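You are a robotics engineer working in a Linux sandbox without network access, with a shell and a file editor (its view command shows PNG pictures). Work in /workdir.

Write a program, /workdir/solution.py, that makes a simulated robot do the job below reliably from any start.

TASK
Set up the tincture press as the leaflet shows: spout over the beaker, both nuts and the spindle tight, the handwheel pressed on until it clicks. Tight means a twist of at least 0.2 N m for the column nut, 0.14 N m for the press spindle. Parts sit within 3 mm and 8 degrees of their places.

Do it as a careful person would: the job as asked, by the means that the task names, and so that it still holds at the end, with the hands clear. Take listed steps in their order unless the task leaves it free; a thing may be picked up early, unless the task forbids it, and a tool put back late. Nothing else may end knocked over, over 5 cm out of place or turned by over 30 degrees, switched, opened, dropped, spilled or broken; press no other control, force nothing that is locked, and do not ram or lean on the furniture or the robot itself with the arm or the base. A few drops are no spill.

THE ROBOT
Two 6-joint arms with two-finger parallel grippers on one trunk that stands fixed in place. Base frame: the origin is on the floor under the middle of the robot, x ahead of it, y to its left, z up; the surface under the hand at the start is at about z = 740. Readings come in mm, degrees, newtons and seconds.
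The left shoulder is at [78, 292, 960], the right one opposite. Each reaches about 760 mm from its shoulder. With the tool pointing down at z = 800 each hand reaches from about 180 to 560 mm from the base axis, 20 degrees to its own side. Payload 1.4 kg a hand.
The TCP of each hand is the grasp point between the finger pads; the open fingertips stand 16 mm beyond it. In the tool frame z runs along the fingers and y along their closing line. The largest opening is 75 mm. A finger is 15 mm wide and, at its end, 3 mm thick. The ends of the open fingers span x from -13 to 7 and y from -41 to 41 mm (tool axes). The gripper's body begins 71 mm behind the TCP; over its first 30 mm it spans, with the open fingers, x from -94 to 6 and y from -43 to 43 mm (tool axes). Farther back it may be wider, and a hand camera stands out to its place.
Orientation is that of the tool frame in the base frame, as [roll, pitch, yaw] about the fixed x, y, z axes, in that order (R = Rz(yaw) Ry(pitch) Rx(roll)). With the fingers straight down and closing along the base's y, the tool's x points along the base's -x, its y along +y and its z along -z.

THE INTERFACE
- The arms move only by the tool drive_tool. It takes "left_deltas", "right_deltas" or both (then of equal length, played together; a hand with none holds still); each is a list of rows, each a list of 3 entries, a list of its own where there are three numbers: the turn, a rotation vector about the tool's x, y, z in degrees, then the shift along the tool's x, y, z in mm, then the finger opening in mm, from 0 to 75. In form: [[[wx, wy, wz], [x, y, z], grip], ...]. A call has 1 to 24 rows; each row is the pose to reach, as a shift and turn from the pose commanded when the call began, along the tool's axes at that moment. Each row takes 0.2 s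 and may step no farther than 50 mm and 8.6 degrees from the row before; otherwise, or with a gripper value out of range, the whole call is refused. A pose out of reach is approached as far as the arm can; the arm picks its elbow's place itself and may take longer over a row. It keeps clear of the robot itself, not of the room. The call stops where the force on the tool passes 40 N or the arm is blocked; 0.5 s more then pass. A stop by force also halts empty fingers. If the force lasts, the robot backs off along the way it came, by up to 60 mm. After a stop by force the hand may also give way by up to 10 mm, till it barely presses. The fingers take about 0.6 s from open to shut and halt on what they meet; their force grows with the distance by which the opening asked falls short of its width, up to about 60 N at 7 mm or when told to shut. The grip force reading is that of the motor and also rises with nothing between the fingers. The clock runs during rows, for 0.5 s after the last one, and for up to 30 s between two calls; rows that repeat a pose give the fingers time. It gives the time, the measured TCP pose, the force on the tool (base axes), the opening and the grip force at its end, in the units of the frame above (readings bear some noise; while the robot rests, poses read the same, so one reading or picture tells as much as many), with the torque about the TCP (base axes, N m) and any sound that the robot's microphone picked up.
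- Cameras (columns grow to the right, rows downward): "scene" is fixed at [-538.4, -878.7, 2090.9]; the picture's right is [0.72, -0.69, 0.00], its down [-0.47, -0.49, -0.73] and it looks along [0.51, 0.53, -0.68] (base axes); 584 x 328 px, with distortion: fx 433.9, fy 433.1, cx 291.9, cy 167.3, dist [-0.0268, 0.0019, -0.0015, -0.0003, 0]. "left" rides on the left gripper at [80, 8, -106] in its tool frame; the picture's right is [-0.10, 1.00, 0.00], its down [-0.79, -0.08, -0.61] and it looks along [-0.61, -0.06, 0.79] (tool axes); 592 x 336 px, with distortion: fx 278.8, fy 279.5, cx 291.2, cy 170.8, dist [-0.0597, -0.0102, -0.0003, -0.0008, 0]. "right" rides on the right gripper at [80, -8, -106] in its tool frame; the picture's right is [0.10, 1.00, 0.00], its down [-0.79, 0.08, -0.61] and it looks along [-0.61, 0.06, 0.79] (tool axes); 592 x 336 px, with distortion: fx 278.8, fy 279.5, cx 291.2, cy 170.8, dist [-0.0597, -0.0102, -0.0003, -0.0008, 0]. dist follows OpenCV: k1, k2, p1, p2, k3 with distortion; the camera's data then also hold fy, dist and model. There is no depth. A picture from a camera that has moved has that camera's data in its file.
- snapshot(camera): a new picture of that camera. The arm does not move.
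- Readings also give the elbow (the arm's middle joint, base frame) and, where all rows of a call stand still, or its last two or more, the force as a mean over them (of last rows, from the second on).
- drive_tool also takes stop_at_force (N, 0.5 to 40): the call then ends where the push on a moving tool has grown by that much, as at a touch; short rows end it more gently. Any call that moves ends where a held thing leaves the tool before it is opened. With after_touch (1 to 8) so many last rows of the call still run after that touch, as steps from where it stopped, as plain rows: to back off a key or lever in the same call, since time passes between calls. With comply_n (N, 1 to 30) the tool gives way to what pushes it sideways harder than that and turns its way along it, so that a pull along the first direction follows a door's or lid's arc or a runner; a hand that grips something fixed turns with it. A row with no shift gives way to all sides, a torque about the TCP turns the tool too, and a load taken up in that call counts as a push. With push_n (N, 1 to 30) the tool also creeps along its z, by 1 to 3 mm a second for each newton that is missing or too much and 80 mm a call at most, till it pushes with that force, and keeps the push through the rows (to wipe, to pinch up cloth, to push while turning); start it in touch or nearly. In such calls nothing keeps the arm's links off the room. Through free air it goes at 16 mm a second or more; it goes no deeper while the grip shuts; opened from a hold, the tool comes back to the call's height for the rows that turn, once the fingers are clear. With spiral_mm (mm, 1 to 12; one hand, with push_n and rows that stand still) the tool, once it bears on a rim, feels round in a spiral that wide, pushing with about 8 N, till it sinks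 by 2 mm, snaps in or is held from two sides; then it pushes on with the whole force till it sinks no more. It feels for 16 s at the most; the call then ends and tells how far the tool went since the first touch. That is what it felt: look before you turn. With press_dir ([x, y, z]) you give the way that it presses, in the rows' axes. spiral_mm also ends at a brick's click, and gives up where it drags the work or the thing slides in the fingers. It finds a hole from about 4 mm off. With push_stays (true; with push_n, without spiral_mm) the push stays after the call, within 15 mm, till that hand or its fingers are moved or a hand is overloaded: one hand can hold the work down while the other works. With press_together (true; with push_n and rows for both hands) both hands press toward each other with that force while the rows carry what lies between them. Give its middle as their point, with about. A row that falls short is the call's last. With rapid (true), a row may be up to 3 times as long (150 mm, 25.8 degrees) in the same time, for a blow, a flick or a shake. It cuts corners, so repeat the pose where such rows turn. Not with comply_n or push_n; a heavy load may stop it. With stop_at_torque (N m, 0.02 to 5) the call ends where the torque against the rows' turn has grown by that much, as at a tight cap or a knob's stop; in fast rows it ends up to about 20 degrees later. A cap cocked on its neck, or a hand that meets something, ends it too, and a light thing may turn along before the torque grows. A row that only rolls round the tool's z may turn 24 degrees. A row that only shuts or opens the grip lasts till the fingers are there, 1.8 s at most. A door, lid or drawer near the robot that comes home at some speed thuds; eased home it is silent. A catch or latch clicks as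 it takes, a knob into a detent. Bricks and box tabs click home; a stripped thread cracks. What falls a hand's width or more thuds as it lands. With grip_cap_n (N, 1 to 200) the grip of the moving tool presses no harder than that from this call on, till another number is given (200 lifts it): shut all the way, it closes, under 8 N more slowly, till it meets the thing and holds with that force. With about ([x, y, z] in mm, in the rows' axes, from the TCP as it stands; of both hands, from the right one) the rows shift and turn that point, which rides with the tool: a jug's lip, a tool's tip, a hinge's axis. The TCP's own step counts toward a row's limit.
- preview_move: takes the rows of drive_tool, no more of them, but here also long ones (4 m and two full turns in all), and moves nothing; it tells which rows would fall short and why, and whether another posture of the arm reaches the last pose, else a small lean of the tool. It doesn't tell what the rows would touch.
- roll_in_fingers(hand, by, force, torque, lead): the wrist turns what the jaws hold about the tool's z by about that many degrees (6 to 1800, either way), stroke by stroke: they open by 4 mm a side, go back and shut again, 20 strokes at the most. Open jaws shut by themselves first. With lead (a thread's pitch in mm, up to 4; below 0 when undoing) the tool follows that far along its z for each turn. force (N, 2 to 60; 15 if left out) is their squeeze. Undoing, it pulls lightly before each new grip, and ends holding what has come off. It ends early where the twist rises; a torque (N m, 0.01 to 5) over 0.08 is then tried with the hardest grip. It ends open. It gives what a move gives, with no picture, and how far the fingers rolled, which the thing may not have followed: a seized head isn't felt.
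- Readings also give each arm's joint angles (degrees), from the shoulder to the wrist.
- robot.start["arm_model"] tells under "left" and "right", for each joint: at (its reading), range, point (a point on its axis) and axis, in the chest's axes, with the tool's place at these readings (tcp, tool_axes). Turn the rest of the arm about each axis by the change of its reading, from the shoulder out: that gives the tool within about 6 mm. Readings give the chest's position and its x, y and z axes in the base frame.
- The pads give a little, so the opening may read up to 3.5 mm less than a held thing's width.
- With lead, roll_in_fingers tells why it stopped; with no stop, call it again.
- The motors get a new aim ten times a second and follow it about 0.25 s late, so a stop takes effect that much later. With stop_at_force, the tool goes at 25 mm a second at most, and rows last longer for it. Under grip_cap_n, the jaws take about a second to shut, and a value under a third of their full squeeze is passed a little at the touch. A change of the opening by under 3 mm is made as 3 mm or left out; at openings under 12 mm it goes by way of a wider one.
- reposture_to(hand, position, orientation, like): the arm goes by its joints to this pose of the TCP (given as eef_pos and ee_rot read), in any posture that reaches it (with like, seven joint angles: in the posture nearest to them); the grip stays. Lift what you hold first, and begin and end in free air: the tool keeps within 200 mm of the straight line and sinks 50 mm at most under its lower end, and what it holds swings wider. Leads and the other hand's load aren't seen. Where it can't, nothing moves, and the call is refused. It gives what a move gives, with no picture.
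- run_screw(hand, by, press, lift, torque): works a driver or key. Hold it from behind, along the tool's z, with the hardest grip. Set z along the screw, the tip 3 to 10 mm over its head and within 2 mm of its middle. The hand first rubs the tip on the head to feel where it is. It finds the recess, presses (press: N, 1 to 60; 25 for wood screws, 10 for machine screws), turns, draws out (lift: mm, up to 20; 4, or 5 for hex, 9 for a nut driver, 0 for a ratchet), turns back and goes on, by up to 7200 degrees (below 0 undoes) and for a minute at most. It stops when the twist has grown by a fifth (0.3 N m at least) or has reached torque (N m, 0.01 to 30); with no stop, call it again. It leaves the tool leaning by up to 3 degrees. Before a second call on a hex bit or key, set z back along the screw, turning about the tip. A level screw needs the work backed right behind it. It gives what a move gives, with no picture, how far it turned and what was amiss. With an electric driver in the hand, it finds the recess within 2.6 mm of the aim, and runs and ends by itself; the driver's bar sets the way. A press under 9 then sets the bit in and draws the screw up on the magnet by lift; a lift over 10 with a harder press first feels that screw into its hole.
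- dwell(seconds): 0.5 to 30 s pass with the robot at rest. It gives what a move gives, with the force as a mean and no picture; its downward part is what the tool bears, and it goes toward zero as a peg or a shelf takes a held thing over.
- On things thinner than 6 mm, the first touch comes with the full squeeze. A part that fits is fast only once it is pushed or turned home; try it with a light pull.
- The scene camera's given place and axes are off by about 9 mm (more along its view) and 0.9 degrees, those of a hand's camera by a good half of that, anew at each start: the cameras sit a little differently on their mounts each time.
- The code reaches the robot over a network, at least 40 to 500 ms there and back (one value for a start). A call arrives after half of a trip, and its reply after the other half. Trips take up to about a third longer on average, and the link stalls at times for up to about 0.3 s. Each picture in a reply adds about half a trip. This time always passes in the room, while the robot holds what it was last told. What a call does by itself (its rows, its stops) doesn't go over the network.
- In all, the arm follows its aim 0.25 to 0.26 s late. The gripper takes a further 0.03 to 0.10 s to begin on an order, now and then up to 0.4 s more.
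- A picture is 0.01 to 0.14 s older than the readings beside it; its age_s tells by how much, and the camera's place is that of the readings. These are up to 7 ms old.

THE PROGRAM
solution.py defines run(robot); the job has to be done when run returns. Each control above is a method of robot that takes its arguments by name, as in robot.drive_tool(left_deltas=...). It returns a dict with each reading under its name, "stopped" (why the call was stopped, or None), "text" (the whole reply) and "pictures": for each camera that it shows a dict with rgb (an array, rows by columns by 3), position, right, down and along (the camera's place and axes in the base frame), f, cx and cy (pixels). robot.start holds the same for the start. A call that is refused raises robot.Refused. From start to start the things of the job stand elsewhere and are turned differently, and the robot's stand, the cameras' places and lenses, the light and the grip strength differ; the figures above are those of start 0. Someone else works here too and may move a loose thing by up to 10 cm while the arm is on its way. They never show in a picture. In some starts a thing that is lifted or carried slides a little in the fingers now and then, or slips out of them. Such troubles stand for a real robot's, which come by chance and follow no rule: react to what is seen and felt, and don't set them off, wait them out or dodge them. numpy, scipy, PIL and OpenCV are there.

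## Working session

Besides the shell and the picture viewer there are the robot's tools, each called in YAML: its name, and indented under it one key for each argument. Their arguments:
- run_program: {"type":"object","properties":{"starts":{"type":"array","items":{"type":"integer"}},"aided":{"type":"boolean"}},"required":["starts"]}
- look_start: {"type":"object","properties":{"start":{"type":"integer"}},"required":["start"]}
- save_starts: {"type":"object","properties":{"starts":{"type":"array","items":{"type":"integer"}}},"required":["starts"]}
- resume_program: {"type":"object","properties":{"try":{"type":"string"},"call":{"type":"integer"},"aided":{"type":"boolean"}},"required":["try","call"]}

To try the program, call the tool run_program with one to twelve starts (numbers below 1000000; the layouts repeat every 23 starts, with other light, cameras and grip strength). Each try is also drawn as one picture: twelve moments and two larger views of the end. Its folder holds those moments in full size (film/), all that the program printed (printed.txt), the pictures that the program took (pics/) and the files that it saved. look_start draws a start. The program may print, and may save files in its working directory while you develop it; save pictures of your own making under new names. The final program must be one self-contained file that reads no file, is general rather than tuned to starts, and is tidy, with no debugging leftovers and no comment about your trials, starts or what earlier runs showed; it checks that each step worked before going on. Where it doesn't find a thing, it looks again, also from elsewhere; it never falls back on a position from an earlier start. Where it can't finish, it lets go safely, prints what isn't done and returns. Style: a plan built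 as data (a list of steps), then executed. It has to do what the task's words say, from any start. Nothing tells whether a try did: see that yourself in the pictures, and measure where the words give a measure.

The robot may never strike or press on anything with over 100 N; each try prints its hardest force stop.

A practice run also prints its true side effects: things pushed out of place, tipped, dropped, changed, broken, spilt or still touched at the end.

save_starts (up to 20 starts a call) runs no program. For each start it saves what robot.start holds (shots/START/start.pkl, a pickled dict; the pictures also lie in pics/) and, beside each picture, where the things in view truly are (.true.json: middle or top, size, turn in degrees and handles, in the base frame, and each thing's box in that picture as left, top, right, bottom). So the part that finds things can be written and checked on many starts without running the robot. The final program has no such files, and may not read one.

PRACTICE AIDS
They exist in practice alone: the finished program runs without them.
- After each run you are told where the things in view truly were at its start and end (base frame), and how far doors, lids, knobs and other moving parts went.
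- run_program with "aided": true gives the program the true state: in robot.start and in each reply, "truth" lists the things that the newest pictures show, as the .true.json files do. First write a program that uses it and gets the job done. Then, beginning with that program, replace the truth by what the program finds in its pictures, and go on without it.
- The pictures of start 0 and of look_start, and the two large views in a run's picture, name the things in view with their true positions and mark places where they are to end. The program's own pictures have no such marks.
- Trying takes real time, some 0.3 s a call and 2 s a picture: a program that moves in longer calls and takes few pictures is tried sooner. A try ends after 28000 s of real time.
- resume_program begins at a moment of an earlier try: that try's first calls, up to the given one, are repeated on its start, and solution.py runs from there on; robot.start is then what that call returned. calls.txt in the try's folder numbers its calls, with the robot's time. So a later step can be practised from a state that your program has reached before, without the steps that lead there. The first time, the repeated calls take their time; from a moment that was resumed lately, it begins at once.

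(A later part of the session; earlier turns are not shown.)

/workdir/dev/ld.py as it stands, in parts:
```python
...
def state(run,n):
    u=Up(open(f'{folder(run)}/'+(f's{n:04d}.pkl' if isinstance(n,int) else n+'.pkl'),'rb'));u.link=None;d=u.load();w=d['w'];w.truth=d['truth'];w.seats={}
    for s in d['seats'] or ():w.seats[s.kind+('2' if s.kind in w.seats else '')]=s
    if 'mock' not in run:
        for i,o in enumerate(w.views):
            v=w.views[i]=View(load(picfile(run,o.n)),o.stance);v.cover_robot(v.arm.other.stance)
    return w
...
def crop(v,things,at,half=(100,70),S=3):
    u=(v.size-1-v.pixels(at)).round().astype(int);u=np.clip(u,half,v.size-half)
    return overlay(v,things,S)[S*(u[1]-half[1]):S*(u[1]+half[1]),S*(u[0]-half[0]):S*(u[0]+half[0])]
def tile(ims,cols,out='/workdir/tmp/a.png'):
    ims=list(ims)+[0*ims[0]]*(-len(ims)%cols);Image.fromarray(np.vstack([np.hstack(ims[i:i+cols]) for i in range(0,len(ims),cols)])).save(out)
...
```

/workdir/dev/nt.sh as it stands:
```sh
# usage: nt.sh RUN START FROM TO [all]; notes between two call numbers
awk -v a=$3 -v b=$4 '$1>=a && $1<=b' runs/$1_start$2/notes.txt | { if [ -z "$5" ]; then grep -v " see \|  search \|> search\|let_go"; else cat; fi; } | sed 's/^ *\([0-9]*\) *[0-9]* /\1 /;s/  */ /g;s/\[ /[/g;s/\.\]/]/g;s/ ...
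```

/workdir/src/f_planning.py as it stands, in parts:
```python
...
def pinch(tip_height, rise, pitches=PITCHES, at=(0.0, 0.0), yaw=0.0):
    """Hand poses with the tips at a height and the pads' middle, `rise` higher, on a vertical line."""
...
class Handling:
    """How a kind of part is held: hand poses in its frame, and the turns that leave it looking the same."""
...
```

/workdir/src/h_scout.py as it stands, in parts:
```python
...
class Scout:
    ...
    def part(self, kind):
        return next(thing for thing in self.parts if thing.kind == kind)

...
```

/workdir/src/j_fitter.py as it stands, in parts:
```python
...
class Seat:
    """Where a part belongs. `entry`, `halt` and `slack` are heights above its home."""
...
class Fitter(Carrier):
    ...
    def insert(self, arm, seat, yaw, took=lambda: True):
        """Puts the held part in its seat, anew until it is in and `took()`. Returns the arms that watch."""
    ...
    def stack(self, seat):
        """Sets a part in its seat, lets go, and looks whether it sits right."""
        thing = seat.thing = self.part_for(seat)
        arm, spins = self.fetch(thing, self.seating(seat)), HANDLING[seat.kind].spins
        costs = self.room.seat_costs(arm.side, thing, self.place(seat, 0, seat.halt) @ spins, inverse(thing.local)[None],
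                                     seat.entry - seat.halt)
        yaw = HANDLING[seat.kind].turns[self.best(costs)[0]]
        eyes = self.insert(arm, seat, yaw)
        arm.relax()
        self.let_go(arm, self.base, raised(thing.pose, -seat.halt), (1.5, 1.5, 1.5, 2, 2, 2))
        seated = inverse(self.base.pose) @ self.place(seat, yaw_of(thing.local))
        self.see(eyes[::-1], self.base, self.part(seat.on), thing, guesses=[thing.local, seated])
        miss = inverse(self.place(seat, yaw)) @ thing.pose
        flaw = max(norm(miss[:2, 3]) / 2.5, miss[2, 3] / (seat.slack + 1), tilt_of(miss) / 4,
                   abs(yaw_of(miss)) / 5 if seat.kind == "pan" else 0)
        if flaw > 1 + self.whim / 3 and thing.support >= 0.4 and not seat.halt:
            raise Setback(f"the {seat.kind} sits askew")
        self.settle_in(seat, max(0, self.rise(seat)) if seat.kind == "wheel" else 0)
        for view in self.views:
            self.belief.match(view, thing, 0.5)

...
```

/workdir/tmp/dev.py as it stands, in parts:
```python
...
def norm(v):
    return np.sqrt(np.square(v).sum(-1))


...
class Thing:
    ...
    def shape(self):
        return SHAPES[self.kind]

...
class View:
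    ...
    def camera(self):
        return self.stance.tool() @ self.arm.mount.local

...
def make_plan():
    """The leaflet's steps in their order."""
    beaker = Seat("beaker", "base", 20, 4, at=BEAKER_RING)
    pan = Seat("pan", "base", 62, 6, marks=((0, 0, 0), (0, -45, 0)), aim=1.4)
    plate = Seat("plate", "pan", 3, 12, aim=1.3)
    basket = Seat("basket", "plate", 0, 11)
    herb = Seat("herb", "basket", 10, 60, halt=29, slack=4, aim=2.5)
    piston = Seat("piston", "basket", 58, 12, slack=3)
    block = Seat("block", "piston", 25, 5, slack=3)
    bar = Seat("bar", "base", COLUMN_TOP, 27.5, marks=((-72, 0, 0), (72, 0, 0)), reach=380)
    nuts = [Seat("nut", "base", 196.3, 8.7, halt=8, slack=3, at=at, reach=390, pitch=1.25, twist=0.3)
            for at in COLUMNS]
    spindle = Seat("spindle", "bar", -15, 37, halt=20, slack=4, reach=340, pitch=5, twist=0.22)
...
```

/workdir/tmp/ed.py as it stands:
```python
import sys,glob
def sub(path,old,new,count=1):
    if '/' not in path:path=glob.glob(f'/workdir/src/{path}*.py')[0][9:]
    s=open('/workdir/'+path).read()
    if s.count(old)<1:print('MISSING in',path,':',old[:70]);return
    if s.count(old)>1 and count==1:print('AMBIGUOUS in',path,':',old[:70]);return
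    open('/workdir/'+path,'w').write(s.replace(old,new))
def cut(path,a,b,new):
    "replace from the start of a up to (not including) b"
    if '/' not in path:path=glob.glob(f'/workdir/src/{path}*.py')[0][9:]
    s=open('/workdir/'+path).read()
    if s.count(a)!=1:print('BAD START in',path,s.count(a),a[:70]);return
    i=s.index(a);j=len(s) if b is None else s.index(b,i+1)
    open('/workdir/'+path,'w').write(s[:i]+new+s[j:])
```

run_program:
  starts: [0,1,2,3,5,7,11,18,20,4,9,10]
  aided: true

```text
start 0: the program ran to its end; ended at 1212 s after 580 calls; force stops 0; side effects: tp pan is still touched; picture: runs/020_start0/film.png
truly, at the start (base frame, mm): press base middle [457.0, 246.0, 842.0], turned 73.0 degrees; small beaker middle [417.0, -218.0, 760.0], turned -19.0 degrees; drip pan middle [329.0, 490.0, 751.0], turned 174.0 degrees; drain plate middle [221.0, 49.0, 745.0], turned 31.0 degrees; press basket middle [230.0, 414.0, 775.0], turned 6.0 degrees; herb bundle middle [205.0, 248.0, 764.0], turned 132.0 degrees; press piston middle [289.0, 238.0, 755.0], turned 96.0 degrees; pressure block middle [449.0, 415.0, 752.0], turned 32.0 degrees; crossbar middle [377.0, -53.0, 751.0], turned 107.0 degrees; column nut middle [459.0, -140.0, 747.0], turned -107.0 degrees; column nut middle [492.0, -78.0, 747.0], turned 166.0 degrees; press spindle middle [499.0, -317.0, 751.0], turned -51.0 degrees; handwheel middle [542.0, -163.0, 749.0], turned -32.0 degrees; screw rest middle [388.0, -300.0, 757.0], turned -90.0 degrees; cleaning cloth middle [383.0, -692.0, 921.0], its own corners [[313.0, -614.0, 913.0], [309.0, -624.0, 919.0], [294.0, -632.0, 922.0], [318.0, -613.0, 929.0]], 27% lying open; watering can middle [628.0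, -700.0, 1061.0], turned 0.0 degrees
truly, at the end (base frame, mm): press base middle [457.0, 246.0, 842.0], turned 73.0 degrees; small beaker middle [500.0, 232.0, 780.0], turned 16.0 degrees; drip pan middle [263.0, 368.0, 1012.0], turned 101.0 degrees; drain plate middle [250.0, 366.0, 1009.0], turned 145.0 degrees; press basket middle [230.0, 414.0, 775.0], turned 6.0 degrees; herb bundle middle [205.0, 248.0, 764.0], turned 132.0 degrees; press piston middle [289.0, 238.0, 755.0], turned 96.0 degrees; pressure block middle [449.0, 415.0, 752.0], turned 32.0 degrees; crossbar middle [377.0, -53.0, 751.0], turned 107.0 degrees; column nut middle [459.0, -140.0, 747.0], turned -107.0 degrees; column nut middle [492.0, -78.0, 747.0], turned 166.0 degrees; press spindle middle [499.0, -317.0, 751.0], turned -51.0 degrees; handwheel middle [542.0, -163.0, 749.0], turned -32.0 degrees; screw rest middle [388.0, -300.0, 757.0], turned -90.0 degrees; cleaning cloth middle [383.0, -692.0, 921.0], its own corners [[313.0, -614.0, 913.0], [309.0, -624.0, 919.0], [294.0, -632.0, 922.0], [318.0, -613.0, 929.0]], 27% lying open
Not done: stand the basket round the plate; put the herb bundle in the basket; put the piston in the basket; set the pressure block on the piston; lay the crossbar on the columns; tighten the first column nut; tighten the second column nut; screw the spindle in tight; press the handwheel on until it clicks

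start 1: the program ran to its end; ended at 1060 s after 623 calls; force stops 0; side effects: tp pan is still touched; picture: runs/020_start1/film.png
truly, at the start (base frame, mm): press base middle [514.0, 48.0, 842.0], turned -100.0 degrees; small beaker middle [320.0, -152.0, 760.0], turned -14.0 degrees; drip pan middle [329.0, 124.0, 751.0], turned -101.0 degrees; drain plate middle [324.0, 252.0, 745.0], turned 129.0 degrees; press basket middle [426.0, 437.0, 775.0], turned -54.0 degrees; herb bundle middle [424.0, 261.0, 764.0], turned -23.0 degrees; press piston middle [369.0, 611.0, 755.0], turned -89.0 degrees; pressure block middle [305.0, -62.0, 752.0], turned 167.0 degrees; crossbar middle [599.0, -163.0, 751.0], turned -8.0 degrees; column nut middle [459.0, -165.0, 747.0], turned -91.0 degrees; column nut middle [642.0, 39.0, 747.0], turned -104.0 degrees; press spindle middle [428.0, -358.0, 751.0], turned -172.0 degrees; handwheel middle [307.0, -240.0, 749.0], turned 160.0 degrees; cleaning cloth middle [483.0, -642.0, 921.0], its own corners [[413.0, -564.0, 913.0], [409.0, -574.0, 919.0], [394.0, -582.0, 922.0], [418.0, -563.0, 929.0]], 27% lying open; screw rest middle [488.0, -250.0, 757.0], turned -90.0 degrees
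truly, at the end (base frame, mm): press base middle [440.0, 94.0, 842.0], turned -59.0 degrees; small beaker middle [401.0, 70.0, 780.0], turned -73.0 degrees; drip pan middle [237.0, 356.0, 1013.0], turned -59.0 degrees; drain plate middle [246.0, 362.0, 1009.0], turned -168.0 degrees; press basket middle [426.0, 437.0, 775.0], turned -54.0 degrees; herb bundle middle [424.0, 261.0, 764.0], turned -23.0 degrees; pressure block middle [305.0, -62.0, 752.0], turned 167.0 degrees; crossbar middle [599.0, -163.0, 751.0], turned -8.0 degrees; column nut middle [459.0, -165.0, 747.0], turned -91.0 degrees; column nut middle [642.0, 39.0, 747.0], turned -104.0 degrees; press spindle middle [428.0, -358.0, 751.0], turned -172.0 degrees; handwheel middle [307.0, -240.0, 749.0], turned 160.0 degrees; cleaning cloth middle [483.0, -642.0, 921.0], its own corners [[413.0, -564.0, 913.0], [409.0, -574.0, 919.0], [394.0, -582.0, 922.0], [418.0, -563.0, 929.0]], 27% lying open; screw rest middle [488.0, -250.0, 757.0], turned -90.0 degrees
Not done: stand the basket round the plate; put the herb bundle in the basket; put the piston in the basket; set the pressure block on the piston; lay the crossbar on the columns; tighten the first column nut; tighten the second column nut; screw the spindle in tight; press the handwheel on until it clicks

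start 2: the program ran to its end; ended at 1145 s after 647 calls; force stops 0; side effects: tp pan is still touched; picture: runs/020_start2/film.png
truly, at the start (base frame, mm): press base middle [510.0, 94.0, 842.0], turned -28.0 degrees; small beaker middle [315.0, -173.0, 760.0], turned 21.0 degrees; drip pan middle [480.0, 417.0, 751.0], turned 88.0 degrees; drain plate middle [462.0, 275.0, 745.0], turned -165.0 degrees; press basket middle [341.0, 338.0, 775.0], turned -93.0 degrees; herb bundle middle [301.0, 255.0, 764.0], turned 97.0 degrees; press piston middle [638.0, 395.0, 755.0], turned -11.0 degrees; pressure block middle [333.0, 66.0, 752.0], turned -158.0 degrees; crossbar middle [491.0, -413.0, 751.0], turned 179.0 degrees; column nut middle [622.0, -183.0, 747.0], turned -74.0 degrees; column nut middle [438.0, -75.0, 747.0], turned 142.0 degrees; press spindle middle [405.0, -199.0, 751.0], turned 36.0 degrees; handwheel middle [752.0, -247.0, 749.0], turned 39.0 degrees; cleaning cloth middle [483.0, -692.0, 921.0], its own corners [[413.0, -614.0, 913.0], [409.0, -624.0, 919.0], [394.0, -632.0, 922.0], [418.0, -613.0, 929.0]], 27% lying open; screw rest middle [488.0, -300.0, 757.0], turned -90.0 degrees
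truly, at the end (base frame, mm): press base middle [445.0, 75.0, 842.0], turned -12.0 degrees; small beaker middle [435.0, 30.0, 780.0], turned -142.0 degrees; drip pan middle [266.0, 368.0, 1007.0], turned 112.0 degrees; drain plate middle [254.0, 364.0, 1005.0], turned -157.0 degrees; press basket middle [341.0, 338.0, 775.0], turned -93.0 degrees; herb bundle middle [301.0, 255.0, 764.0], turned 97.0 degrees; press piston middle [638.0, 395.0, 755.0], turned -11.0 degrees; pressure block middle [367.0, -320.0, 752.0], turned 173.0 degrees; crossbar middle [491.0, -413.0, 751.0], turned 179.0 degrees; column nut middle [622.0, -183.0, 747.0], turned -74.0 degrees; column nut middle [438.0, -75.0, 747.0], turned 142.0 degrees; press spindle middle [405.0, -199.0, 751.0], turned 36.0 degrees; handwheel middle [752.0, -247.0, 749.0], turned 39.0 degrees; screw rest middle [488.0, -300.0, 757.0], turned -90.0 degrees; cleaning cloth middle [483.0, -692.0, 921.0], its own corners [[413.0, -614.0, 913.0], [409.0, -624.0, 919.0], [394.0, -632.0, 922.0], [418.0, -613.0, 929.0]], 27% lying open
Not done: stand the basket round the plate; put the herb bundle in the basket; put the piston in the basket; set the pressure block on the piston; lay the crossbar on the columns; tighten the first column nut; tighten the second column nut; screw the spindle in tight; press the handwheel on until it clicks

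start 3: the program ran to its end; ended at 914 s after 580 calls; force stops 0; side effects: tp pan on the floor; tp plate on the floor; picture: runs/020_start3/film.png
truly, at the start (base frame, mm): press base middle [547.0, 18.0, 842.0], turned 20.0 degrees; small beaker middle [651.0, -156.0, 760.0], turned -12.0 degrees; drip pan middle [316.0, 167.0, 751.0], turned 162.0 degrees; drain plate middle [304.0, -59.0, 745.0], turned -176.0 degrees; press basket middle [534.0, 318.0, 775.0], turned 159.0 degrees; herb bundle middle [617.0, 270.0, 764.0], turned -10.0 degrees; press piston middle [348.0, 337.0, 755.0], turned 60.0 degrees; pressure block middle [512.0, 226.0, 752.0], turned 28.0 degrees; crossbar middle [689.0, -333.0, 751.0], turned 56.0 degrees; column nut middle [519.0, -170.0, 747.0], turned -107.0 degrees; column nut middle [372.0, -65.0, 747.0], turned 80.0 degrees; press spindle middle [400.0, -153.0, 751.0], turned 163.0 degrees; handwheel middle [313.0, -307.0, 749.0], turned -81.0 degrees; screw rest middle [488.0, -350.0, 757.0], turned -90.0 degrees
truly, at the end (base frame, mm): press base middle [285.0, -13.0, 841.0], turned -10.0 degrees; small beaker middle [278.0, -58.0, 779.0], turned 44.0 degrees; press basket middle [286.0, 7.0, 836.0], turned 127.0 degrees; press piston middle [286.0, 6.0, 863.0], turned 18.0 degrees; pressure block middle [281.0, 11.0, 883.0], turned 14.0 degrees; crossbar middle [739.0, -388.0, 751.0], turned 54.0 degrees; column nut middle [519.0, -170.0, 747.0], turned -107.0 degrees; column nut middle [406.0, -252.0, 747.0], turned 50.0 degrees; press spindle middle [400.0, -153.0, 751.0], turned 163.0 degrees; handwheel middle [313.0, -307.0, 749.0], turned -81.0 degrees; screw rest middle [488.0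, -350.0, 757.0], turned -90.0 degrees
Not done: lay the crossbar on the columns; tighten the first column nut; tighten the second column nut; screw the spindle in tight; press the handwheel on until it clicks

start 5: the program ran to its end; ended at 531 s after 302 calls; force stops 0; side effects: tp pan is still touched; picture: runs/020_start5/film.png
truly, at the start (base frame, mm): press base middle [577.0, 186.0, 842.0], turned 93.0 degrees; small beaker middle [339.0, 196.0, 760.0], turned -171.0 degrees; drip pan middle [496.0, 541.0, 751.0], turned -165.0 degrees; drain plate middle [358.0, 278.0, 745.0], turned -173.0 degrees; press basket middle [642.0, 528.0, 775.0], turned 123.0 degrees; herb bundle middle [396.0, 536.0, 764.0], turned 35.0 degrees; press piston middle [531.0, 389.0, 755.0], turned 131.0 degrees; pressure block middle [435.0, 228.0, 752.0], turned 30.0 degrees; crossbar middle [695.0, -113.0, 751.0], turned -152.0 degrees; column nut middle [440.0, -297.0, 747.0], turned 69.0 degrees; column nut middle [577.0, -15.0, 747.0], turned 124.0 degrees; press spindle middle [471.0, 26.0, 751.0], turned 93.0 degrees; handwheel middle [405.0, -35.0, 749.0], turned -99.0 degrees; screw rest middle [538.0, -150.0, 757.0], turned -90.0 degrees
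truly, at the end (base frame, mm): press base middle [504.0, 198.0, 842.0], turned 82.0 degrees; small beaker middle [548.0, 192.0, 780.0], turned -96.0 degrees; drip pan middle [265.0, 373.0, 1018.0], turned 109.0 degrees; drain plate middle [253.0, 369.0, 1015.0], turned 154.0 degrees; press basket middle [642.0, 528.0, 775.0], turned 123.0 degrees; herb bundle middle [396.0, 536.0, 764.0], turned 35.0 degrees; press piston middle [531.0, 389.0, 755.0], turned 131.0 degrees; pressure block middle [365.0, 417.0, 752.0], turned 76.0 degrees; crossbar middle [695.0, -113.0, 751.0], turned -152.0 degrees; column nut middle [440.0, -297.0, 747.0], turned 69.0 degrees; column nut middle [577.0, -15.0, 747.0], turned 124.0 degrees; press spindle middle [471.0, 26.0, 751.0], turned 93.0 degrees; handwheel middle [405.0, -35.0, 749.0], turned -99.0 degrees; cleaning cloth middle [533.0, -542.0, 921.0], its own corners [[463.0, -464.0, 913.0], [459.0, -474.0, 919.0], [444.0, -482.0, 922.0], [468.0, -463.0, 929.0]], 27% lying open; screw rest middle [538.0, -150.0, 757.0], turned -90.0 degrees
Not done: lay the drain plate on the pan's pin; stand the basket round the plate; put the herb bundle in the basket; put the piston in the basket; set the pressure block on the piston; lay the crossbar on the columns; tighten the first column nut; tighten the second column nut; screw the spindle in tight; press the handwheel on until it clicks

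start 7: the program ran to its end; ended at 1450 s after 629 calls; force stops 0; side effects: tp pan is still touched; picture: runs/020_start7/film.png
truly, at the start (base frame, mm): press base middle [431.0, -457.0, 842.0], turned 43.0 degrees; small beaker middle [407.0, -268.0, 760.0], turned 124.0 degrees; drip pan middle [694.0, -313.0, 751.0], turned -39.0 degrees; drain plate middle [764.0, -200.0, 745.0], turned 55.0 degrees; press basket middle [637.0, -213.0, 775.0], turned 130.0 degrees; herb bundle middle [534.0, -302.0, 764.0], turned -48.0 degrees; press piston middle [450.0, -91.0, 755.0], turned -17.0 degrees; pressure block middle [554.0, -194.0, 752.0], turned 45.0 degrees; crossbar middle [240.0, -749.0, 751.0], turned 40.0 degrees; column nut middle [491.0, -582.0, 747.0], turned 86.0 degrees; column nut middle [285.0, -526.0, 747.0], turned -108.0 degrees; press spindle middle [425.0, -632.0, 751.0], turned -136.0 degrees; handwheel middle [259.0, -362.0, 749.0], turned -36.0 degrees; screw rest middle [168.0, -663.0, 757.0], turned -135.0 degrees
truly, at the end (base frame, mm): press base middle [384.0, -277.0, 842.0], turned 89.0 degrees; small beaker middle [429.0, -278.0, 780.0], turned 164.0 degrees; drip pan middle [260.0, -372.0, 1010.0], turned 61.0 degrees; drain plate middle [249.0, -365.0, 1008.0], turned 22.0 degrees; press basket middle [390.0, -474.0, 775.0], turned 102.0 degrees; herb bundle middle [247.0, -357.0, 764.0], turned -122.0 degrees; press piston middle [450.0, -91.0, 755.0], turned -17.0 degrees; pressure block middle [292.0, -434.0, 752.0], turned 0.0 degrees; crossbar middle [240.0, -749.0, 751.0], turned 40.0 degrees; column nut middle [491.0, -582.0, 747.0], turned 86.0 degrees; column nut middle [285.0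, -526.0, 747.0], turned -108.0 degrees; press spindle middle [425.0, -632.0, 751.0], turned -136.0 degrees; handwheel middle [200.0, -539.0, 749.0], turned -99.0 degrees; screw rest middle [168.0, -663.0, 757.0], turned -135.0 degrees
Not done: stand the basket round the plate; put the herb bundle in the basket; put the piston in the basket; set the pressure block on the piston; lay the crossbar on the columns; tighten the first column nut; tighten the second column nut; screw the spindle in tight; press the handwheel on until it clicks

start 11: the program ran to its end; ended at 446 s after 176 calls; force stops 0; side effects: tp pan is still touched; picture: runs/020_start11/film.png
truly, at the start (base frame, mm): press base middle [408.0, -182.0, 842.0], turned 89.0 degrees; small beaker middle [343.0, -454.0, 760.0], turned -3.0 degrees; drip pan middle [582.0, 44.0, 751.0], turned -99.0 degrees; drain plate middle [413.0, 131.0, 745.0], turned 91.0 degrees; press basket middle [409.0, 241.0, 775.0], turned -102.0 degrees; herb bundle middle [505.0, 148.0, 764.0], turned -7.0 degrees; press piston middle [694.0, 183.0, 755.0], turned 78.0 degrees; pressure block middle [489.0, -8.0, 752.0], turned -180.0 degrees; crossbar middle [540.0, -347.0, 751.0], turned 104.0 degrees; column nut middle [575.0, -206.0, 747.0], turned 123.0 degrees; column nut middle [287.0, -152.0, 747.0], turned 85.0 degrees; press spindle middle [710.0, -406.0, 751.0], turned 59.0 degrees; handwheel middle [448.0, -606.0, 749.0], turned -143.0 degrees; screw rest middle [488.0, -500.0, 757.0], turned -90.0 degrees
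truly, at the end (base frame, mm): press base middle [355.0, -83.0, 842.0], turned 82.0 degrees; small beaker middle [400.0, -89.0, 780.0], turned 101.0 degrees; drip pan middle [252.0, -323.0, 1024.0], turned -143.0 degrees; drain plate middle [413.0, 131.0, 745.0], turned 91.0 degrees; press basket middle [409.0, 241.0, 775.0], turned -102.0 degrees; herb bundle middle [505.0, 148.0, 764.0], turned -7.0 degrees; press piston middle [694.0, 183.0, 755.0], turned 78.0 degrees; pressure block middle [489.0, -8.0, 752.0], turned -180.0 degrees; crossbar middle [540.0, -347.0, 751.0], turned 104.0 degrees; column nut middle [575.0, -206.0, 747.0], turned 123.0 degrees; column nut middle [328.0, -374.0, 747.0], turned -36.0 degrees; press spindle middle [710.0, -406.0, 751.0], turned 59.0 degrees; handwheel middle [448.0, -606.0, 749.0], turned -143.0 degrees; screw rest middle [488.0, -500.0, 757.0], turned -90.0 degrees
Not done: set the drip pan in the steel ring, its spout over the beaker; lay the drain plate on the pan's pin; stand the basket round the plate; put the herb bundle in the basket; put the piston in the basket; set the pressure block on the piston; lay the crossbar on the columns; tighten the first column nut; tighten the second column nut; screw the spindle in tight; press the handwheel on until it clicks

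start 18: the program ran to its end; ended at 658 s after 286 calls; force stops 0; side effects: tp pan is still touched; picture: runs/020_start18/film.png
truly, at the start (base frame, mm): press base middle [470.0, -56.0, 842.0], turned -90.0 degrees; small beaker middle [692.0, -378.0, 760.0], turned 67.0 degrees; drip pan middle [342.0, 190.0, 751.0], turned 174.0 degrees; drain plate middle [753.0, 312.0, 745.0], turned 130.0 degrees; press basket middle [566.0, 238.0, 775.0], turned -114.0 degrees; herb bundle middle [534.0, 107.0, 764.0], turned 106.0 degrees; press piston middle [340.0, 353.0, 755.0], turned 84.0 degrees; pressure block middle [465.0, 242.0, 752.0], turned -19.0 degrees; crossbar middle [562.0, -325.0, 751.0], turned -83.0 degrees; column nut middle [661.0, -15.0, 747.0], turned 84.0 degrees; column nut middle [339.0, -40.0, 747.0], turned -86.0 degrees; press spindle middle [714.0, -291.0, 751.0], turned -34.0 degrees; handwheel middle [437.0, -496.0, 749.0], turned 91.0 degrees; screw rest middle [488.0, -400.0, 757.0], turned -90.0 degrees; cleaning cloth middle [483.0, -792.0, 921.0], its own corners [[413.0, -714.0, 913.0], [409.0, -724.0, 919.0], [394.0, -732.0, 922.0], [418.0, -713.0, 929.0]], 27% lying open
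truly, at the end (base frame, mm): press base middle [356.0, -37.0, 842.0], turned -74.0 degrees; small beaker middle [313.0, -50.0, 780.0], turned 164.0 degrees; drip pan middle [231.0, 364.0, 1021.0], turned -61.0 degrees; drain plate middle [240.0, 370.0, 1016.0], turned 154.0 degrees; press basket middle [381.0, -212.0, 775.0], turned -144.0 degrees; herb bundle middle [534.0, 107.0, 764.0], turned 106.0 degrees; press piston middle [340.0, 353.0, 755.0], turned 84.0 degrees; pressure block middle [465.0, 242.0, 752.0], turned -19.0 degrees; crossbar middle [562.0, -325.0, 751.0], turned -83.0 degrees; column nut middle [661.0, -15.0, 747.0], turned 84.0 degrees; column nut middle [390.0, -318.0, 747.0], turned -102.0 degrees; press spindle middle [714.0, -291.0, 751.0], turned -34.0 degrees; handwheel middle [437.0, -496.0, 749.0], turned 91.0 degrees; screw rest middle [488.0, -400.0, 757.0], turned -90.0 degrees
Not done: lay the drain plate on the pan's pin; stand the basket round the plate; put the herb bundle in the basket; put the piston in the basket; set the pressure block on the piston; lay the crossbar on the columns; tighten the first column nut; tighten the second column nut; screw the spindle in tight; press the handwheel on until it clicks

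start 20: the program ran to its end; ended at 2749 s after 1458 calls; force stops 0; side effects: tp nut0 is still touched; picture: runs/020_start20/film.png
truly, at the start (base frame, mm): press base middle [506.0, 140.0, 842.0], turned -90.0 degrees; small beaker middle [319.0, 192.0, 760.0], turned 154.0 degrees; drip pan middle [561.0, 331.0, 751.0], turned -163.0 degrees; drain plate middle [389.0, 136.0, 745.0], turned 0.0 degrees; press basket middle [549.0, 453.0, 775.0], turned 14.0 degrees; herb bundle middle [553.0, 554.0, 764.0], turned 128.0 degrees; press piston middle [371.0, 265.0, 755.0], turned -6.0 degrees; pressure block middle [305.0, 53.0, 752.0], turned -76.0 degrees; crossbar middle [731.0, -165.0, 751.0], turned 4.0 degrees; column nut middle [622.0, -5.0, 747.0], turned -114.0 degrees; column nut middle [388.0, 34.0, 747.0], turned -114.0 degrees; press spindle middle [624.0, 97.0, 751.0], turned 134.0 degrees; handwheel middle [380.0, -186.0, 749.0], turned 68.0 degrees; cleaning cloth middle [483.0, -592.0, 921.0], its own corners [[413.0, -514.0, 913.0], [409.0, -524.0, 919.0], [394.0, -532.0, 922.0], [418.0, -513.0, 929.0]], 27% lying open; screw rest middle [488.0, -200.0, 757.0], turned -90.0 degrees; sponge middle [448.0, -790.0, 926.0]
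truly, at the end (base frame, mm): press base middle [322.0, 27.0, 843.0], turned 171.0 degrees; small beaker middle [331.0, 73.0, 781.0], turned 129.0 degrees; drip pan middle [321.0, 17.0, 813.0], turned 172.0 degrees; press basket middle [320.0, 5.0, 840.0], turned 175.0 degrees; press piston middle [318.0, 4.0, 877.0], turned -98.0 degrees; pressure block middle [318.0, 4.0, 897.0], turned -122.0 degrees; crossbar middle [317.0, 4.0, 929.0], turned -9.0 degrees; column nut middle [250.0, 365.0, 1017.0], turned -58.0 degrees; column nut middle [448.0, 376.0, 747.0], turned -129.0 degrees; press spindle middle [624.0, 97.0, 751.0], turned 134.0 degrees; handwheel middle [380.0, -186.0, 749.0], turned 68.0 degrees; cleaning cloth middle [483.0, -592.0, 921.0], its own corners [[413.0, -514.0, 913.0], [409.0, -524.0, 919.0], [394.0, -532.0, 922.0], [418.0, -513.0, 929.0]], 27% lying open; screw rest middle [488.0, -200.0, 757.0], turned -90.0 degrees
Not done: tighten the first column nut; tighten the second column nut; screw the spindle in tight; press the handwheel on until it clicks

start 4: the program ran to its end; ended at 539 s after 262 calls; force stops 0; side effects: tp pan is still touched; picture: runs/020_start4/film.png
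truly, at the start (base frame, mm): press base middle [504.0, -65.0, 842.0], turned -73.0 degrees; small beaker middle [346.0, -319.0, 760.0], turned 0.0 degrees; drip pan middle [601.0, 209.0, 751.0], turned 104.0 degrees; drain plate middle [671.0, -67.0, 745.0], turned -101.0 degrees; press basket middle [622.0, 316.0, 775.0], turned -110.0 degrees; herb bundle middle [551.0, 99.0, 764.0], turned 101.0 degrees; press piston middle [452.0, 194.0, 755.0], turned -87.0 degrees; pressure block middle [471.0, 334.0, 752.0], turned -9.0 degrees; crossbar middle [727.0, -391.0, 751.0], turned 90.0 degrees; column nut middle [520.0, -250.0, 747.0], turned 165.0 degrees; column nut middle [370.0, -118.0, 747.0], turned 91.0 degrees; press spindle middle [383.0, -215.0, 751.0], turned -174.0 degrees; handwheel middle [428.0, -318.0, 749.0], turned -64.0 degrees; screw rest middle [538.0, -400.0, 757.0], turned -90.0 degrees
truly, at the end (base frame, mm): press base middle [394.0, 0.0, 842.0], turned -88.0 degrees; small beaker middle [348.0, -2.0, 780.0], turned 2.0 degrees; drip pan middle [235.0, -366.0, 1016.0], turned -110.0 degrees; drain plate middle [245.0, -370.0, 1010.0], turned -122.0 degrees; press basket middle [622.0, 316.0, 775.0], turned -110.0 degrees; herb bundle middle [551.0, 99.0, 764.0], turned 101.0 degrees; press piston middle [452.0, 194.0, 755.0], turned -87.0 degrees; pressure block middle [471.0, 334.0, 752.0], turned -9.0 degrees; crossbar middle [727.0, -391.0, 751.0], turned 90.0 degrees; column nut middle [520.0, -250.0, 747.0], turned 165.0 degrees; column nut middle [504.0, 264.0, 747.0], turned 106.0 degrees; press spindle middle [383.0, -215.0, 751.0], turned -174.0 degrees; handwheel middle [428.0, -318.0, 749.0], turned -64.0 degrees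; screw rest middle [538.0, -400.0, 757.0], turned -90.0 degrees
Not done: lay the drain plate on the pan's pin; stand the basket round the plate; put the herb bundle in the basket; put the piston in the basket; set the pressure block on the piston; lay the crossbar on the columns; tighten the first column nut; tighten the second column nut; screw the spindle in tight; press the handwheel on until it clicks

start 9: the program ran to its end; ended at 1467 s after 611 calls; force stops 0; side effects: none; picture: runs/020_start9/film.png
truly, at the start (base frame, mm): press base middle [535.0, -46.0, 842.0], turned 4.0 degrees; small beaker middle [394.0, -415.0, 760.0], turned 147.0 degrees; drip pan middle [539.0, 172.0, 751.0], turned -155.0 degrees; drain plate middle [312.0, 409.0, 745.0], turned -147.0 degrees; press basket middle [510.0, 473.0, 775.0], turned 13.0 degrees; herb bundle middle [432.0, 228.0, 764.0], turned 174.0 degrees; press piston middle [685.0, 271.0, 755.0], turned -4.0 degrees; pressure block middle [302.0, 208.0, 752.0], turned -46.0 degrees; crossbar middle [607.0, -455.0, 751.0], turned -103.0 degrees; column nut middle [519.0, -435.0, 747.0], turned 58.0 degrees; column nut middle [303.0, -368.0, 747.0], turned 60.0 degrees; press spindle middle [340.0, -232.0, 751.0], turned 84.0 degrees; handwheel middle [337.0, -30.0, 749.0], turned 162.0 degrees; screw rest middle [488.0, -350.0, 757.0], turned -90.0 degrees
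truly, at the end (base frame, mm): press base middle [418.0, 1.0, 842.0], turned 59.0 degrees; small beaker middle [457.0, -23.0, 780.0], turned 98.0 degrees; drip pan middle [313.0, 201.0, 768.0], turned 77.0 degrees; drain plate middle [312.0, 409.0, 745.0], turned -147.0 degrees; press basket middle [510.0, 473.0, 775.0], turned 13.0 degrees; herb bundle middle [434.0, 229.0, 764.0], turned 175.0 degrees; press piston middle [685.0, 271.0, 755.0], turned -4.0 degrees; pressure block middle [283.0, 206.0, 752.0], turned -49.0 degrees; crossbar middle [607.0, -455.0, 751.0], turned -103.0 degrees; column nut middle [519.0, -435.0, 747.0], turned 58.0 degrees; column nut middle [303.0, -368.0, 747.0], turned 60.0 degrees; press spindle middle [340.0, -232.0, 751.0], turned 84.0 degrees; handwheel middle [299.0, 303.0, 749.0], turned 146.0 degrees; screw rest middle [488.0, -350.0, 757.0], turned -90.0 degrees
Not done: set the drip pan in the steel ring, its spout over the beaker; lay the drain plate on the pan's pin; stand the basket round the plate; put the herb bundle in the basket; put the piston in the basket; set the pressure block on the piston; lay the crossbar on the columns; tighten the first column nut; tighten the second column nut; screw the spindle in tight; press the handwheel on until it clicks

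start 10: the program ran to its end; ended at 2602 s after 1296 calls; force stops 0; side effects: none; picture: runs/020_start10/film.png
truly, at the start (base frame, mm): press base middle [508.0, -84.0, 842.0], turned -138.0 degrees; small beaker middle [496.0, -271.0, 760.0], turned -36.0 degrees; drip pan middle [507.0, 129.0, 751.0], turned 160.0 degrees; drain plate middle [360.0, 336.0, 745.0], turned -131.0 degrees; press basket middle [566.0, 254.0, 775.0], turned 30.0 degrees; herb bundle middle [586.0, 399.0, 764.0], turned -16.0 degrees; press piston middle [461.0, 349.0, 755.0], turned 150.0 degrees; pressure block middle [335.0, 199.0, 752.0], turned -31.0 degrees; crossbar middle [607.0, -323.0, 751.0], turned -83.0 degrees; column nut middle [304.0, -140.0, 747.0], turned -6.0 degrees; column nut middle [411.0, -328.0, 747.0], turned -165.0 degrees; press spindle middle [337.0, -278.0, 751.0], turned 110.0 degrees; handwheel middle [361.0, -418.0, 749.0], turned 69.0 degrees; screw rest middle [488.0, -400.0, 757.0], turned -90.0 degrees
truly, at the end (base frame, mm): press base middle [324.0, -41.0, 842.0], turned -118.0 degrees; small beaker middle [284.0, -18.0, 780.0], turned -34.0 degrees; drip pan middle [333.0, -45.0, 813.0], turned -119.0 degrees; press basket middle [345.0, -50.0, 840.0], turned -60.0 degrees; press piston middle [344.0, -50.0, 878.0], turned 19.0 degrees; pressure block middle [344.0, -50.0, 895.0], turned -107.0 degrees; crossbar middle [344.0, -51.0, 929.0], turned -118.0 degrees; column nut middle [378.0, 12.0, 943.0], turned 102.0 degrees; column nut middle [309.0, -114.0, 943.0], turned -95.0 degrees; press spindle middle [344.0, -51.0, 946.0], turned -114.0 degrees; handwheel middle [344.0, -51.0, 985.0], turned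 144.0 degrees; screw rest middle [488.0, -400.0, 757.0], turned -90.0 degrees
The press is set up.
```

```bash
cd /workdir; for s in 0 1 2 3 4 5 7 9 10 11 18 20; do echo "== $s: $(grep 'SETBACK' runs/020_start$s/notes.txt | sed 's/^ *\([0-9]*\) *[0-9]* *SETBACK/\1/;s/ \[.*, .\([a-z_]*\).\]/ @\1/' | head -4 | tr '\n' ';' | cut -c1-260)"; done
```

```text
== 0: 201 no grip on the plate suits its seat @fetch;283 the basket is nowhere to be seen @confirm;363 the basket is nowhere to be seen @confirm;459 the basket is nowhere to be seen @confirm;
== 1: 164 the beaker would not go in @insert;410 the basket is nowhere to be seen @confirm;506 the basket is nowhere to be seen @confirm;542 the basket is nowhere to be seen @confirm;
== 2: 69 the hand did not get to the beaker @grasp;244 the beaker would not go in @insert;265 the hand did not get to the beaker @grasp;492 the basket is nowhere to be seen @confirm;
== 3: 131 something holds the arm back @settle;145 the hand did not get to the pan @grasp;300 the basket sits askew ['stack'];342 the basket sits askew ['stack'];
== 4: 246 the plate sits askew ['stack'];250 the arms cannot get there @best;254 the arms cannot get there @best;256 the arms cannot get there @best;
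== 5: 202 the plate sits askew ['stack'];227 the plate could not be taken @take;251 the plate could not be taken @take;275 the plate could not be taken @take;
== 7: 124 the hand did not get to the beaker @grasp;321 the arms cannot get there @best;347 something holds the arm back @settle;389 the hand did not get to the plate @grasp;
== 9: 200 the beaker would not go in @insert;313 the beaker would not go in @insert;404 stopped in row 9 (left hand): the held thing left the tool; the commanded pose is now the measured one @drive;483 the pan is nowhere to be seen @confirm;
== 10: 219 the beaker would not go in @insert;326 the beaker would not go in @insert;512 the basket sits askew ['stack'];
== 11: 135 the arms cannot get there @best;138 the arms cannot get there @best;141 the arms cannot get there @best;144 the arms cannot get there @best;
== 18: 91 the hand did not get to the beaker @grasp;108 stopped in row 13 (left hand): the arm was blocked (forearm on the robot's body); the commanded pose is now the measured one @drive;268 the plate sits askew ['stack'];272 the arms cannot get there @best;
== 20: 67 the beaker sits askew ['stack'];219 no grip on the plate suits its seat @fetch;646 the bar sits askew ['stack'];922 the nut would not go in @insert;
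```

```bash
cd /workdir; grep -n "STEP 4" runs/020_start4/notes.txt; awk '/STEP 4/{f=1} f' runs/020_start4/notes.txt | awk '/insert/{g=1} g' | head -22 | sed 's/^ *\([0-9]*\) *[0-9]* /\1 /;s/  */ /g;s/\[ /[/g' | cut -c1-190
```

```text
131: 199  409 STEP 4 lay the drain plate on the pan's pin
227 insert R plate 90.0
232 see r l base s0.83 e[4 0 1] z102 t0/0 y-0 pan s0.85 e[3 -1 1] z73 t0/0 y-0 plate s0.72 e[4 0 0] z108 t1/2
235 see r l base s0.86 e[4 0 1] z102 t0/0 y-0 pan s0.78 e[3 -1 1] z73 t0/0 y-0 plate s0.67 e[4 0 0] z89 t1/3
238 see r l base s0.87 e[4 0 1] z102 t0/0 y-0 pan s0.80 e[3 -1 1] z73 t0/0 y-0 plate s0.81 e[4 -1 -1] z81 t1/2
238 > touch_down rel[0.5 0.1 9.2] tilt0.8 yaw90 plate s0.81 e[4 -1 -1] z81 t1/2
241 see r l base s0.83 e[4 0 1] z102 t0/0 y-0 pan s0.65 e[4 0 1] z73 t0/0 y1 plate s0.71 e[4 -1 -1] z71 t1/1
241 > ease_down True rel[0.7 -0.6 -1. ] tilt0.8 yaw90 plate s0.71 e[4 -1 -1] z71 t1/1 lag[0. 0.6 0.3 1.4 -0.3 -0.1]
241 > insert reach468 pitch25
242 let_go R base [419. 1. 805.]p179 .
246 see l r base s0.78 e[4 0 1] z102 t0/0 y-0 pan s0.15 e[19 5 -15] z89 t0/2 y1 plate s0.49 e[21 2 -12] z85 t3/2
246 SETBACK the plate sits askew ['stack']
246 recover
250 take plate .
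250 SETBACK the arms cannot get there ['stack', 'fetch', 'take', 'best']
250 recover
254 take plate .
254 SETBACK the arms cannot get there ['stack', 'fetch', 'take', 'best']
254 recover
256 take plate .
256 SETBACK the arms cannot get there ['stack', 'fetch', 'take', 'best']
256 recover
258 take plate .
```

```bash
cd /workdir; sed -n '241,245p' runs/020_start4/calls.txt | cut -c1-260; for r in 018_start0 018_start3 018_start7 018_start14 020_start0 020_start1 020_start2 020_start3 020_start4 020_start5 020_start7 020_start10 020_start18 020_start20; do echo $r $(awk '/STEP 4/{f=1} /STEP 5/{f=0} f' runs/$r/notes.txt | grep -m1 -A2 "> insert" | tr '\n' ' ' | sed 's/.*insert \(reach[0-9]* pitch[0-9]*\).*let_go.*\(pan s[^p]*\).*/\1 \2/'); done; grep -n '"plate"' old/src_018/f_planning.py src/f_planning.py
```

```text
241 487.6 s snapshot
242 488.8 s drive_tool
243 490.2 s drive_tool
244 491.8 s drive_tool
245 491.9 s snapshot
018_start0
018_start3 reach440 pitch10 pan s0.22 e[ 19 -12 -18] z92 t1/2
018_start7 reach384 pitch33 pan s0.78 e[ 1 -4 0] z73 t1/0
018_start14 reach423 pitch11 pan s0.55 e[-1 0 1] z73 t1/0
020_start0 reach381 pitch10 pan s0.31 e[ 10 -1 -19] z93 t0/2 y1
020_start1 reach442 pitch11 pan s0.31 e[ 8 -3 -16] z90 t0/2 y-3
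020_start2 reach425 pitch12 pan s0.48 e[ 2 4 -13] z87 t0/2 y1
020_start3 reach455 pitch12 pan s0.20 e[ 13 -2 -18] z92 t0/2 y-1
020_start4 reach468 pitch25 pan s0.15 e[ 19 5 -15] z89 t0/2 y1
020_start5 reach431 pitch11 pan s0.27 e[ 8 -3 -18] z91 t1/1 y1
020_start7 reach302 pitch12 pan s0.32 e[ 9 -2 -23] z97 t0/1 y-1
020_start10 reach463 pitch12 pan s0.69 e[11 -1 1] z73 t0/0 y-0
020_start18 263 596 > insert reach464 pitch20 264 598 # drive_tool stops so far: 1 264 598 let_go L base [385. -33. 804.]p180 .
020_start20 reach497 pitch20 pan s0.66 e[ 3 -1 1] z73 t1/0 y0
old/src_018/f_planning.py:62:    "plate": Handling(pinch(2.5, 4), 53, gap=18, release=5),
src/f_planning.py:69:    "plate": Handling(pinch(2.5, 4), 53, gap=18, release=5),
```

```bash
cd /workdir; python dev/ld.py 020_start4 241:plate 246:plate
```

```text
(no output)
```

View /workdir/tmp/a.png

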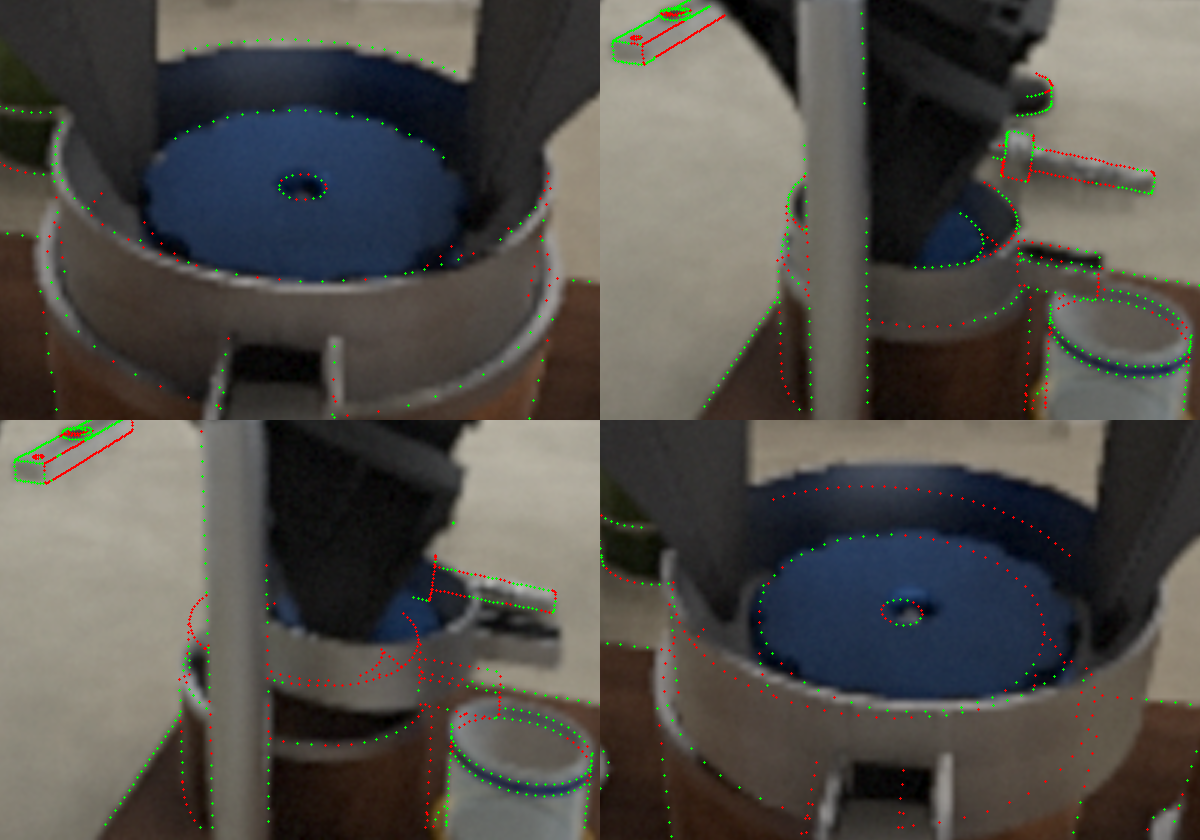

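```bash
cd /workdir; cp -r src old/src_020; grep -h "> grasp True.* plate" runs/020*/notes.txt | sed 's/.*open\([0-9.]*\).*/\1/' | tr '\n' ' '; cd tmp; cat > e13.py <<'EOF'
from ed import *
sub('f_','Handling(pinch(2.5, 4), 53, gap=18, release=5)','Handling(pinch(3.5, 3.5), 53, gap=18, release=2.5)')
sub('k_','Seat("plate", "pan", 3, 12, aim=1.3)','Seat("plate", "pan", 3, 12, halt=4, aim=1.3)')
sub('j_','thing.support >= 0.4 and not seat.halt:','thing.support >= 0.4 and seat.kind != "herb":')
EOF
python e13.py; cd ..; C=150 sh dev/nt.sh 020 10 120 165 | grep -v confirm | head -12; python tmp/t10.py 020_start10 beaker 130 165 2>&1 | tail -8
```

```text
51.8 51.5 51.5 51.5 51.1 51.4 51.1 51.7 51.7 51.7 51.6 51.8 51.8 51.7 51.7 51.7 51.1 51.1 50.9 51.5 51.7 51.5 51.1 50.9 51.5 51.5 51.5 50.7 51.1 51.9 51.8 51.8 127 > touch_down rel[-0.3 0.1 4.1] tilt0.2 yaw97 beaker s0.57 e[9 1 2] z42 t0/5
130 > ease_down False rel[-0.2 0.3 3.9] tilt0.1 yaw98 beaker s0.61 e[9 1 2] z42 t0/5 lag[0.1 1.4 0.7 0.6 -0.3 0.1]
146 > touch_down rel[0.4 0.1 4.2] tilt0.5 yaw97 beaker s0.61 e[8 1 2] z42 t1/6
149 > ease_down False rel[0.4 0.5 3.9] tilt0.2 yaw97 beaker s0.59 e[8 1 2] z42 t0/5 lag[0.1 1.5 0.6 0.7 -0.2 0.1]
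140 2 mid [ 3.3  2.4 11. ] t1 y97 s0.57/0.78 true[2.8 2.6] z8 t5 y61 lag [ 0.1 -0.2  0.3 -0.1 -0.   0. ]
143 2 mid [1.8 1.4 9.3] t1 y97 s0.51/0.79 true[1.8 1.6] z7 t5 y61 lag [ 0.  -0.  -0.1  0.1  0.   0. ]
146 2 mid [ 0.4 -0.3  4.2] t1 y97 s0.61/0.76 true[ 0.8 -0.4] z2 t6 y61 lag [ 0.1  2.1 -0.1  0.   0.   0.1]
149 2 mid [ 0.6 -0.2  3.9] t0 y97 s0.59/0.81 true[ 0.8 -0.4] z2 t5 y61 lag [ 0.1  1.5  0.6  0.7 -0.2  0.1]
153 2 mid [-1.7 -1.5  8.1] t0 y98 s0.55/0.77 true[-2.2 -1.4] z6 t6 y61 lag [ 0.  -0.5 -0.2  0.2  0.1 -0. ]
156 2 mid [2.2 0.6 9.2] t1 y98 s0.55/0.78 true[1.8 0.6] z7 t5 y61 lag [ 0.  -0.1  0.  -0.   0.1  0.1]
159 2 mid [ 3.9  3.  11.8] t1 y98 s0.55/0.80 true[3.8 3.6] z9 t4 y61 lag [ 0.1  0.   0.2 -0.1  0.1  0.1]
164 2 mid [3.3 3.  9.5] t1 y97 s0.59/0.81 true[2.8 3.6] z7 t5 y61 lag [ 0.1 -0.1  0.2  0.   0.   0. ]
```

```bash
cd /workdir; for s in 0 1 2 3 4 5 7 9 11 18 20; do echo $s $(awk '/STEP 2/{f=1} /STEP 3/{f=0} f' runs/020_start$s/notes.txt | grep "> ease_down" | head -2 | sed 's/^ *\([0-9]*\).*ease_down \([TF]\)[a-z]* rel.*[ \[]\([-0-9.]*\) *\] tilt.*beaker \(s[0-9.]*\) e.*\] \(z[0-9]* t[0-9/]*\).*/\1\2 rise\3 \4 \5;/'); done; cat > tmp/t22.py <<'EOF'
import sys;sys.path.insert(0,'/workdir/dev')
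from ld import *
ims=[];kind=sys.argv[1]
for a in sys.argv[2:]:
    r,n=a.split(':');w=state(r if '_' in r else '020_start'+r,int(n));t=next((x.held for x in w.arms if x.held is not None and x.held.kind==kind),None) or w.part(kind)
    for v in w.views:
        h=int(np.clip(1.5*t.shape.radius*280/norm(v.camera()[:3,3]-t.middle),24,110));S=max(2,300//(2*h)+1)
        ims+=[cv2.resize(crop(v,th,t.middle,(h,h),S),(290,290),interpolation=cv2.INTER_AREA) for th in ([],w.things)]
tile(ims,4)
EOF
python tmp/t22.py beaker 10:149 1:$(grep -m1 "> ease_down" runs/020_start1/notes.txt | awk '{print $1}') 9:$(grep -m1 "> ease_down" runs/020_start9/notes.txt | awk '{print $1}')
```

```text
0 68T rise0.3 s0.91 z40 t0/1;
1 88F rise s0.67 z41 t1/4; 100F rise3.5 s0.68 z42 t0/5;
2 110F rise6.3 s1.00 z45 t1/21; 134F rise6.7 s1.00 z45 t1/21;
3 116T rise1.6 s0.59 z40 t3/0;
4 139T rise-0.9 s0.74 z40 t1/0;
5 110T rise1.7 s0.86 z40 t1/1;
7 155T rise0.3 s0.71 z40 t1/0;
9 115F rise9.7 s0.79 z49 t2/2; 139F rise9.3 s0.86 z49 t2/2;
11 119T rise1.5 s0.88 z41 t3/3;
18 147T rise0.6 s0.77 z40 t0/0;
20 62T rise1.6 s0.63 z40 t5/0; 102T rise0.6 s0.67 z40 t0/0;
```

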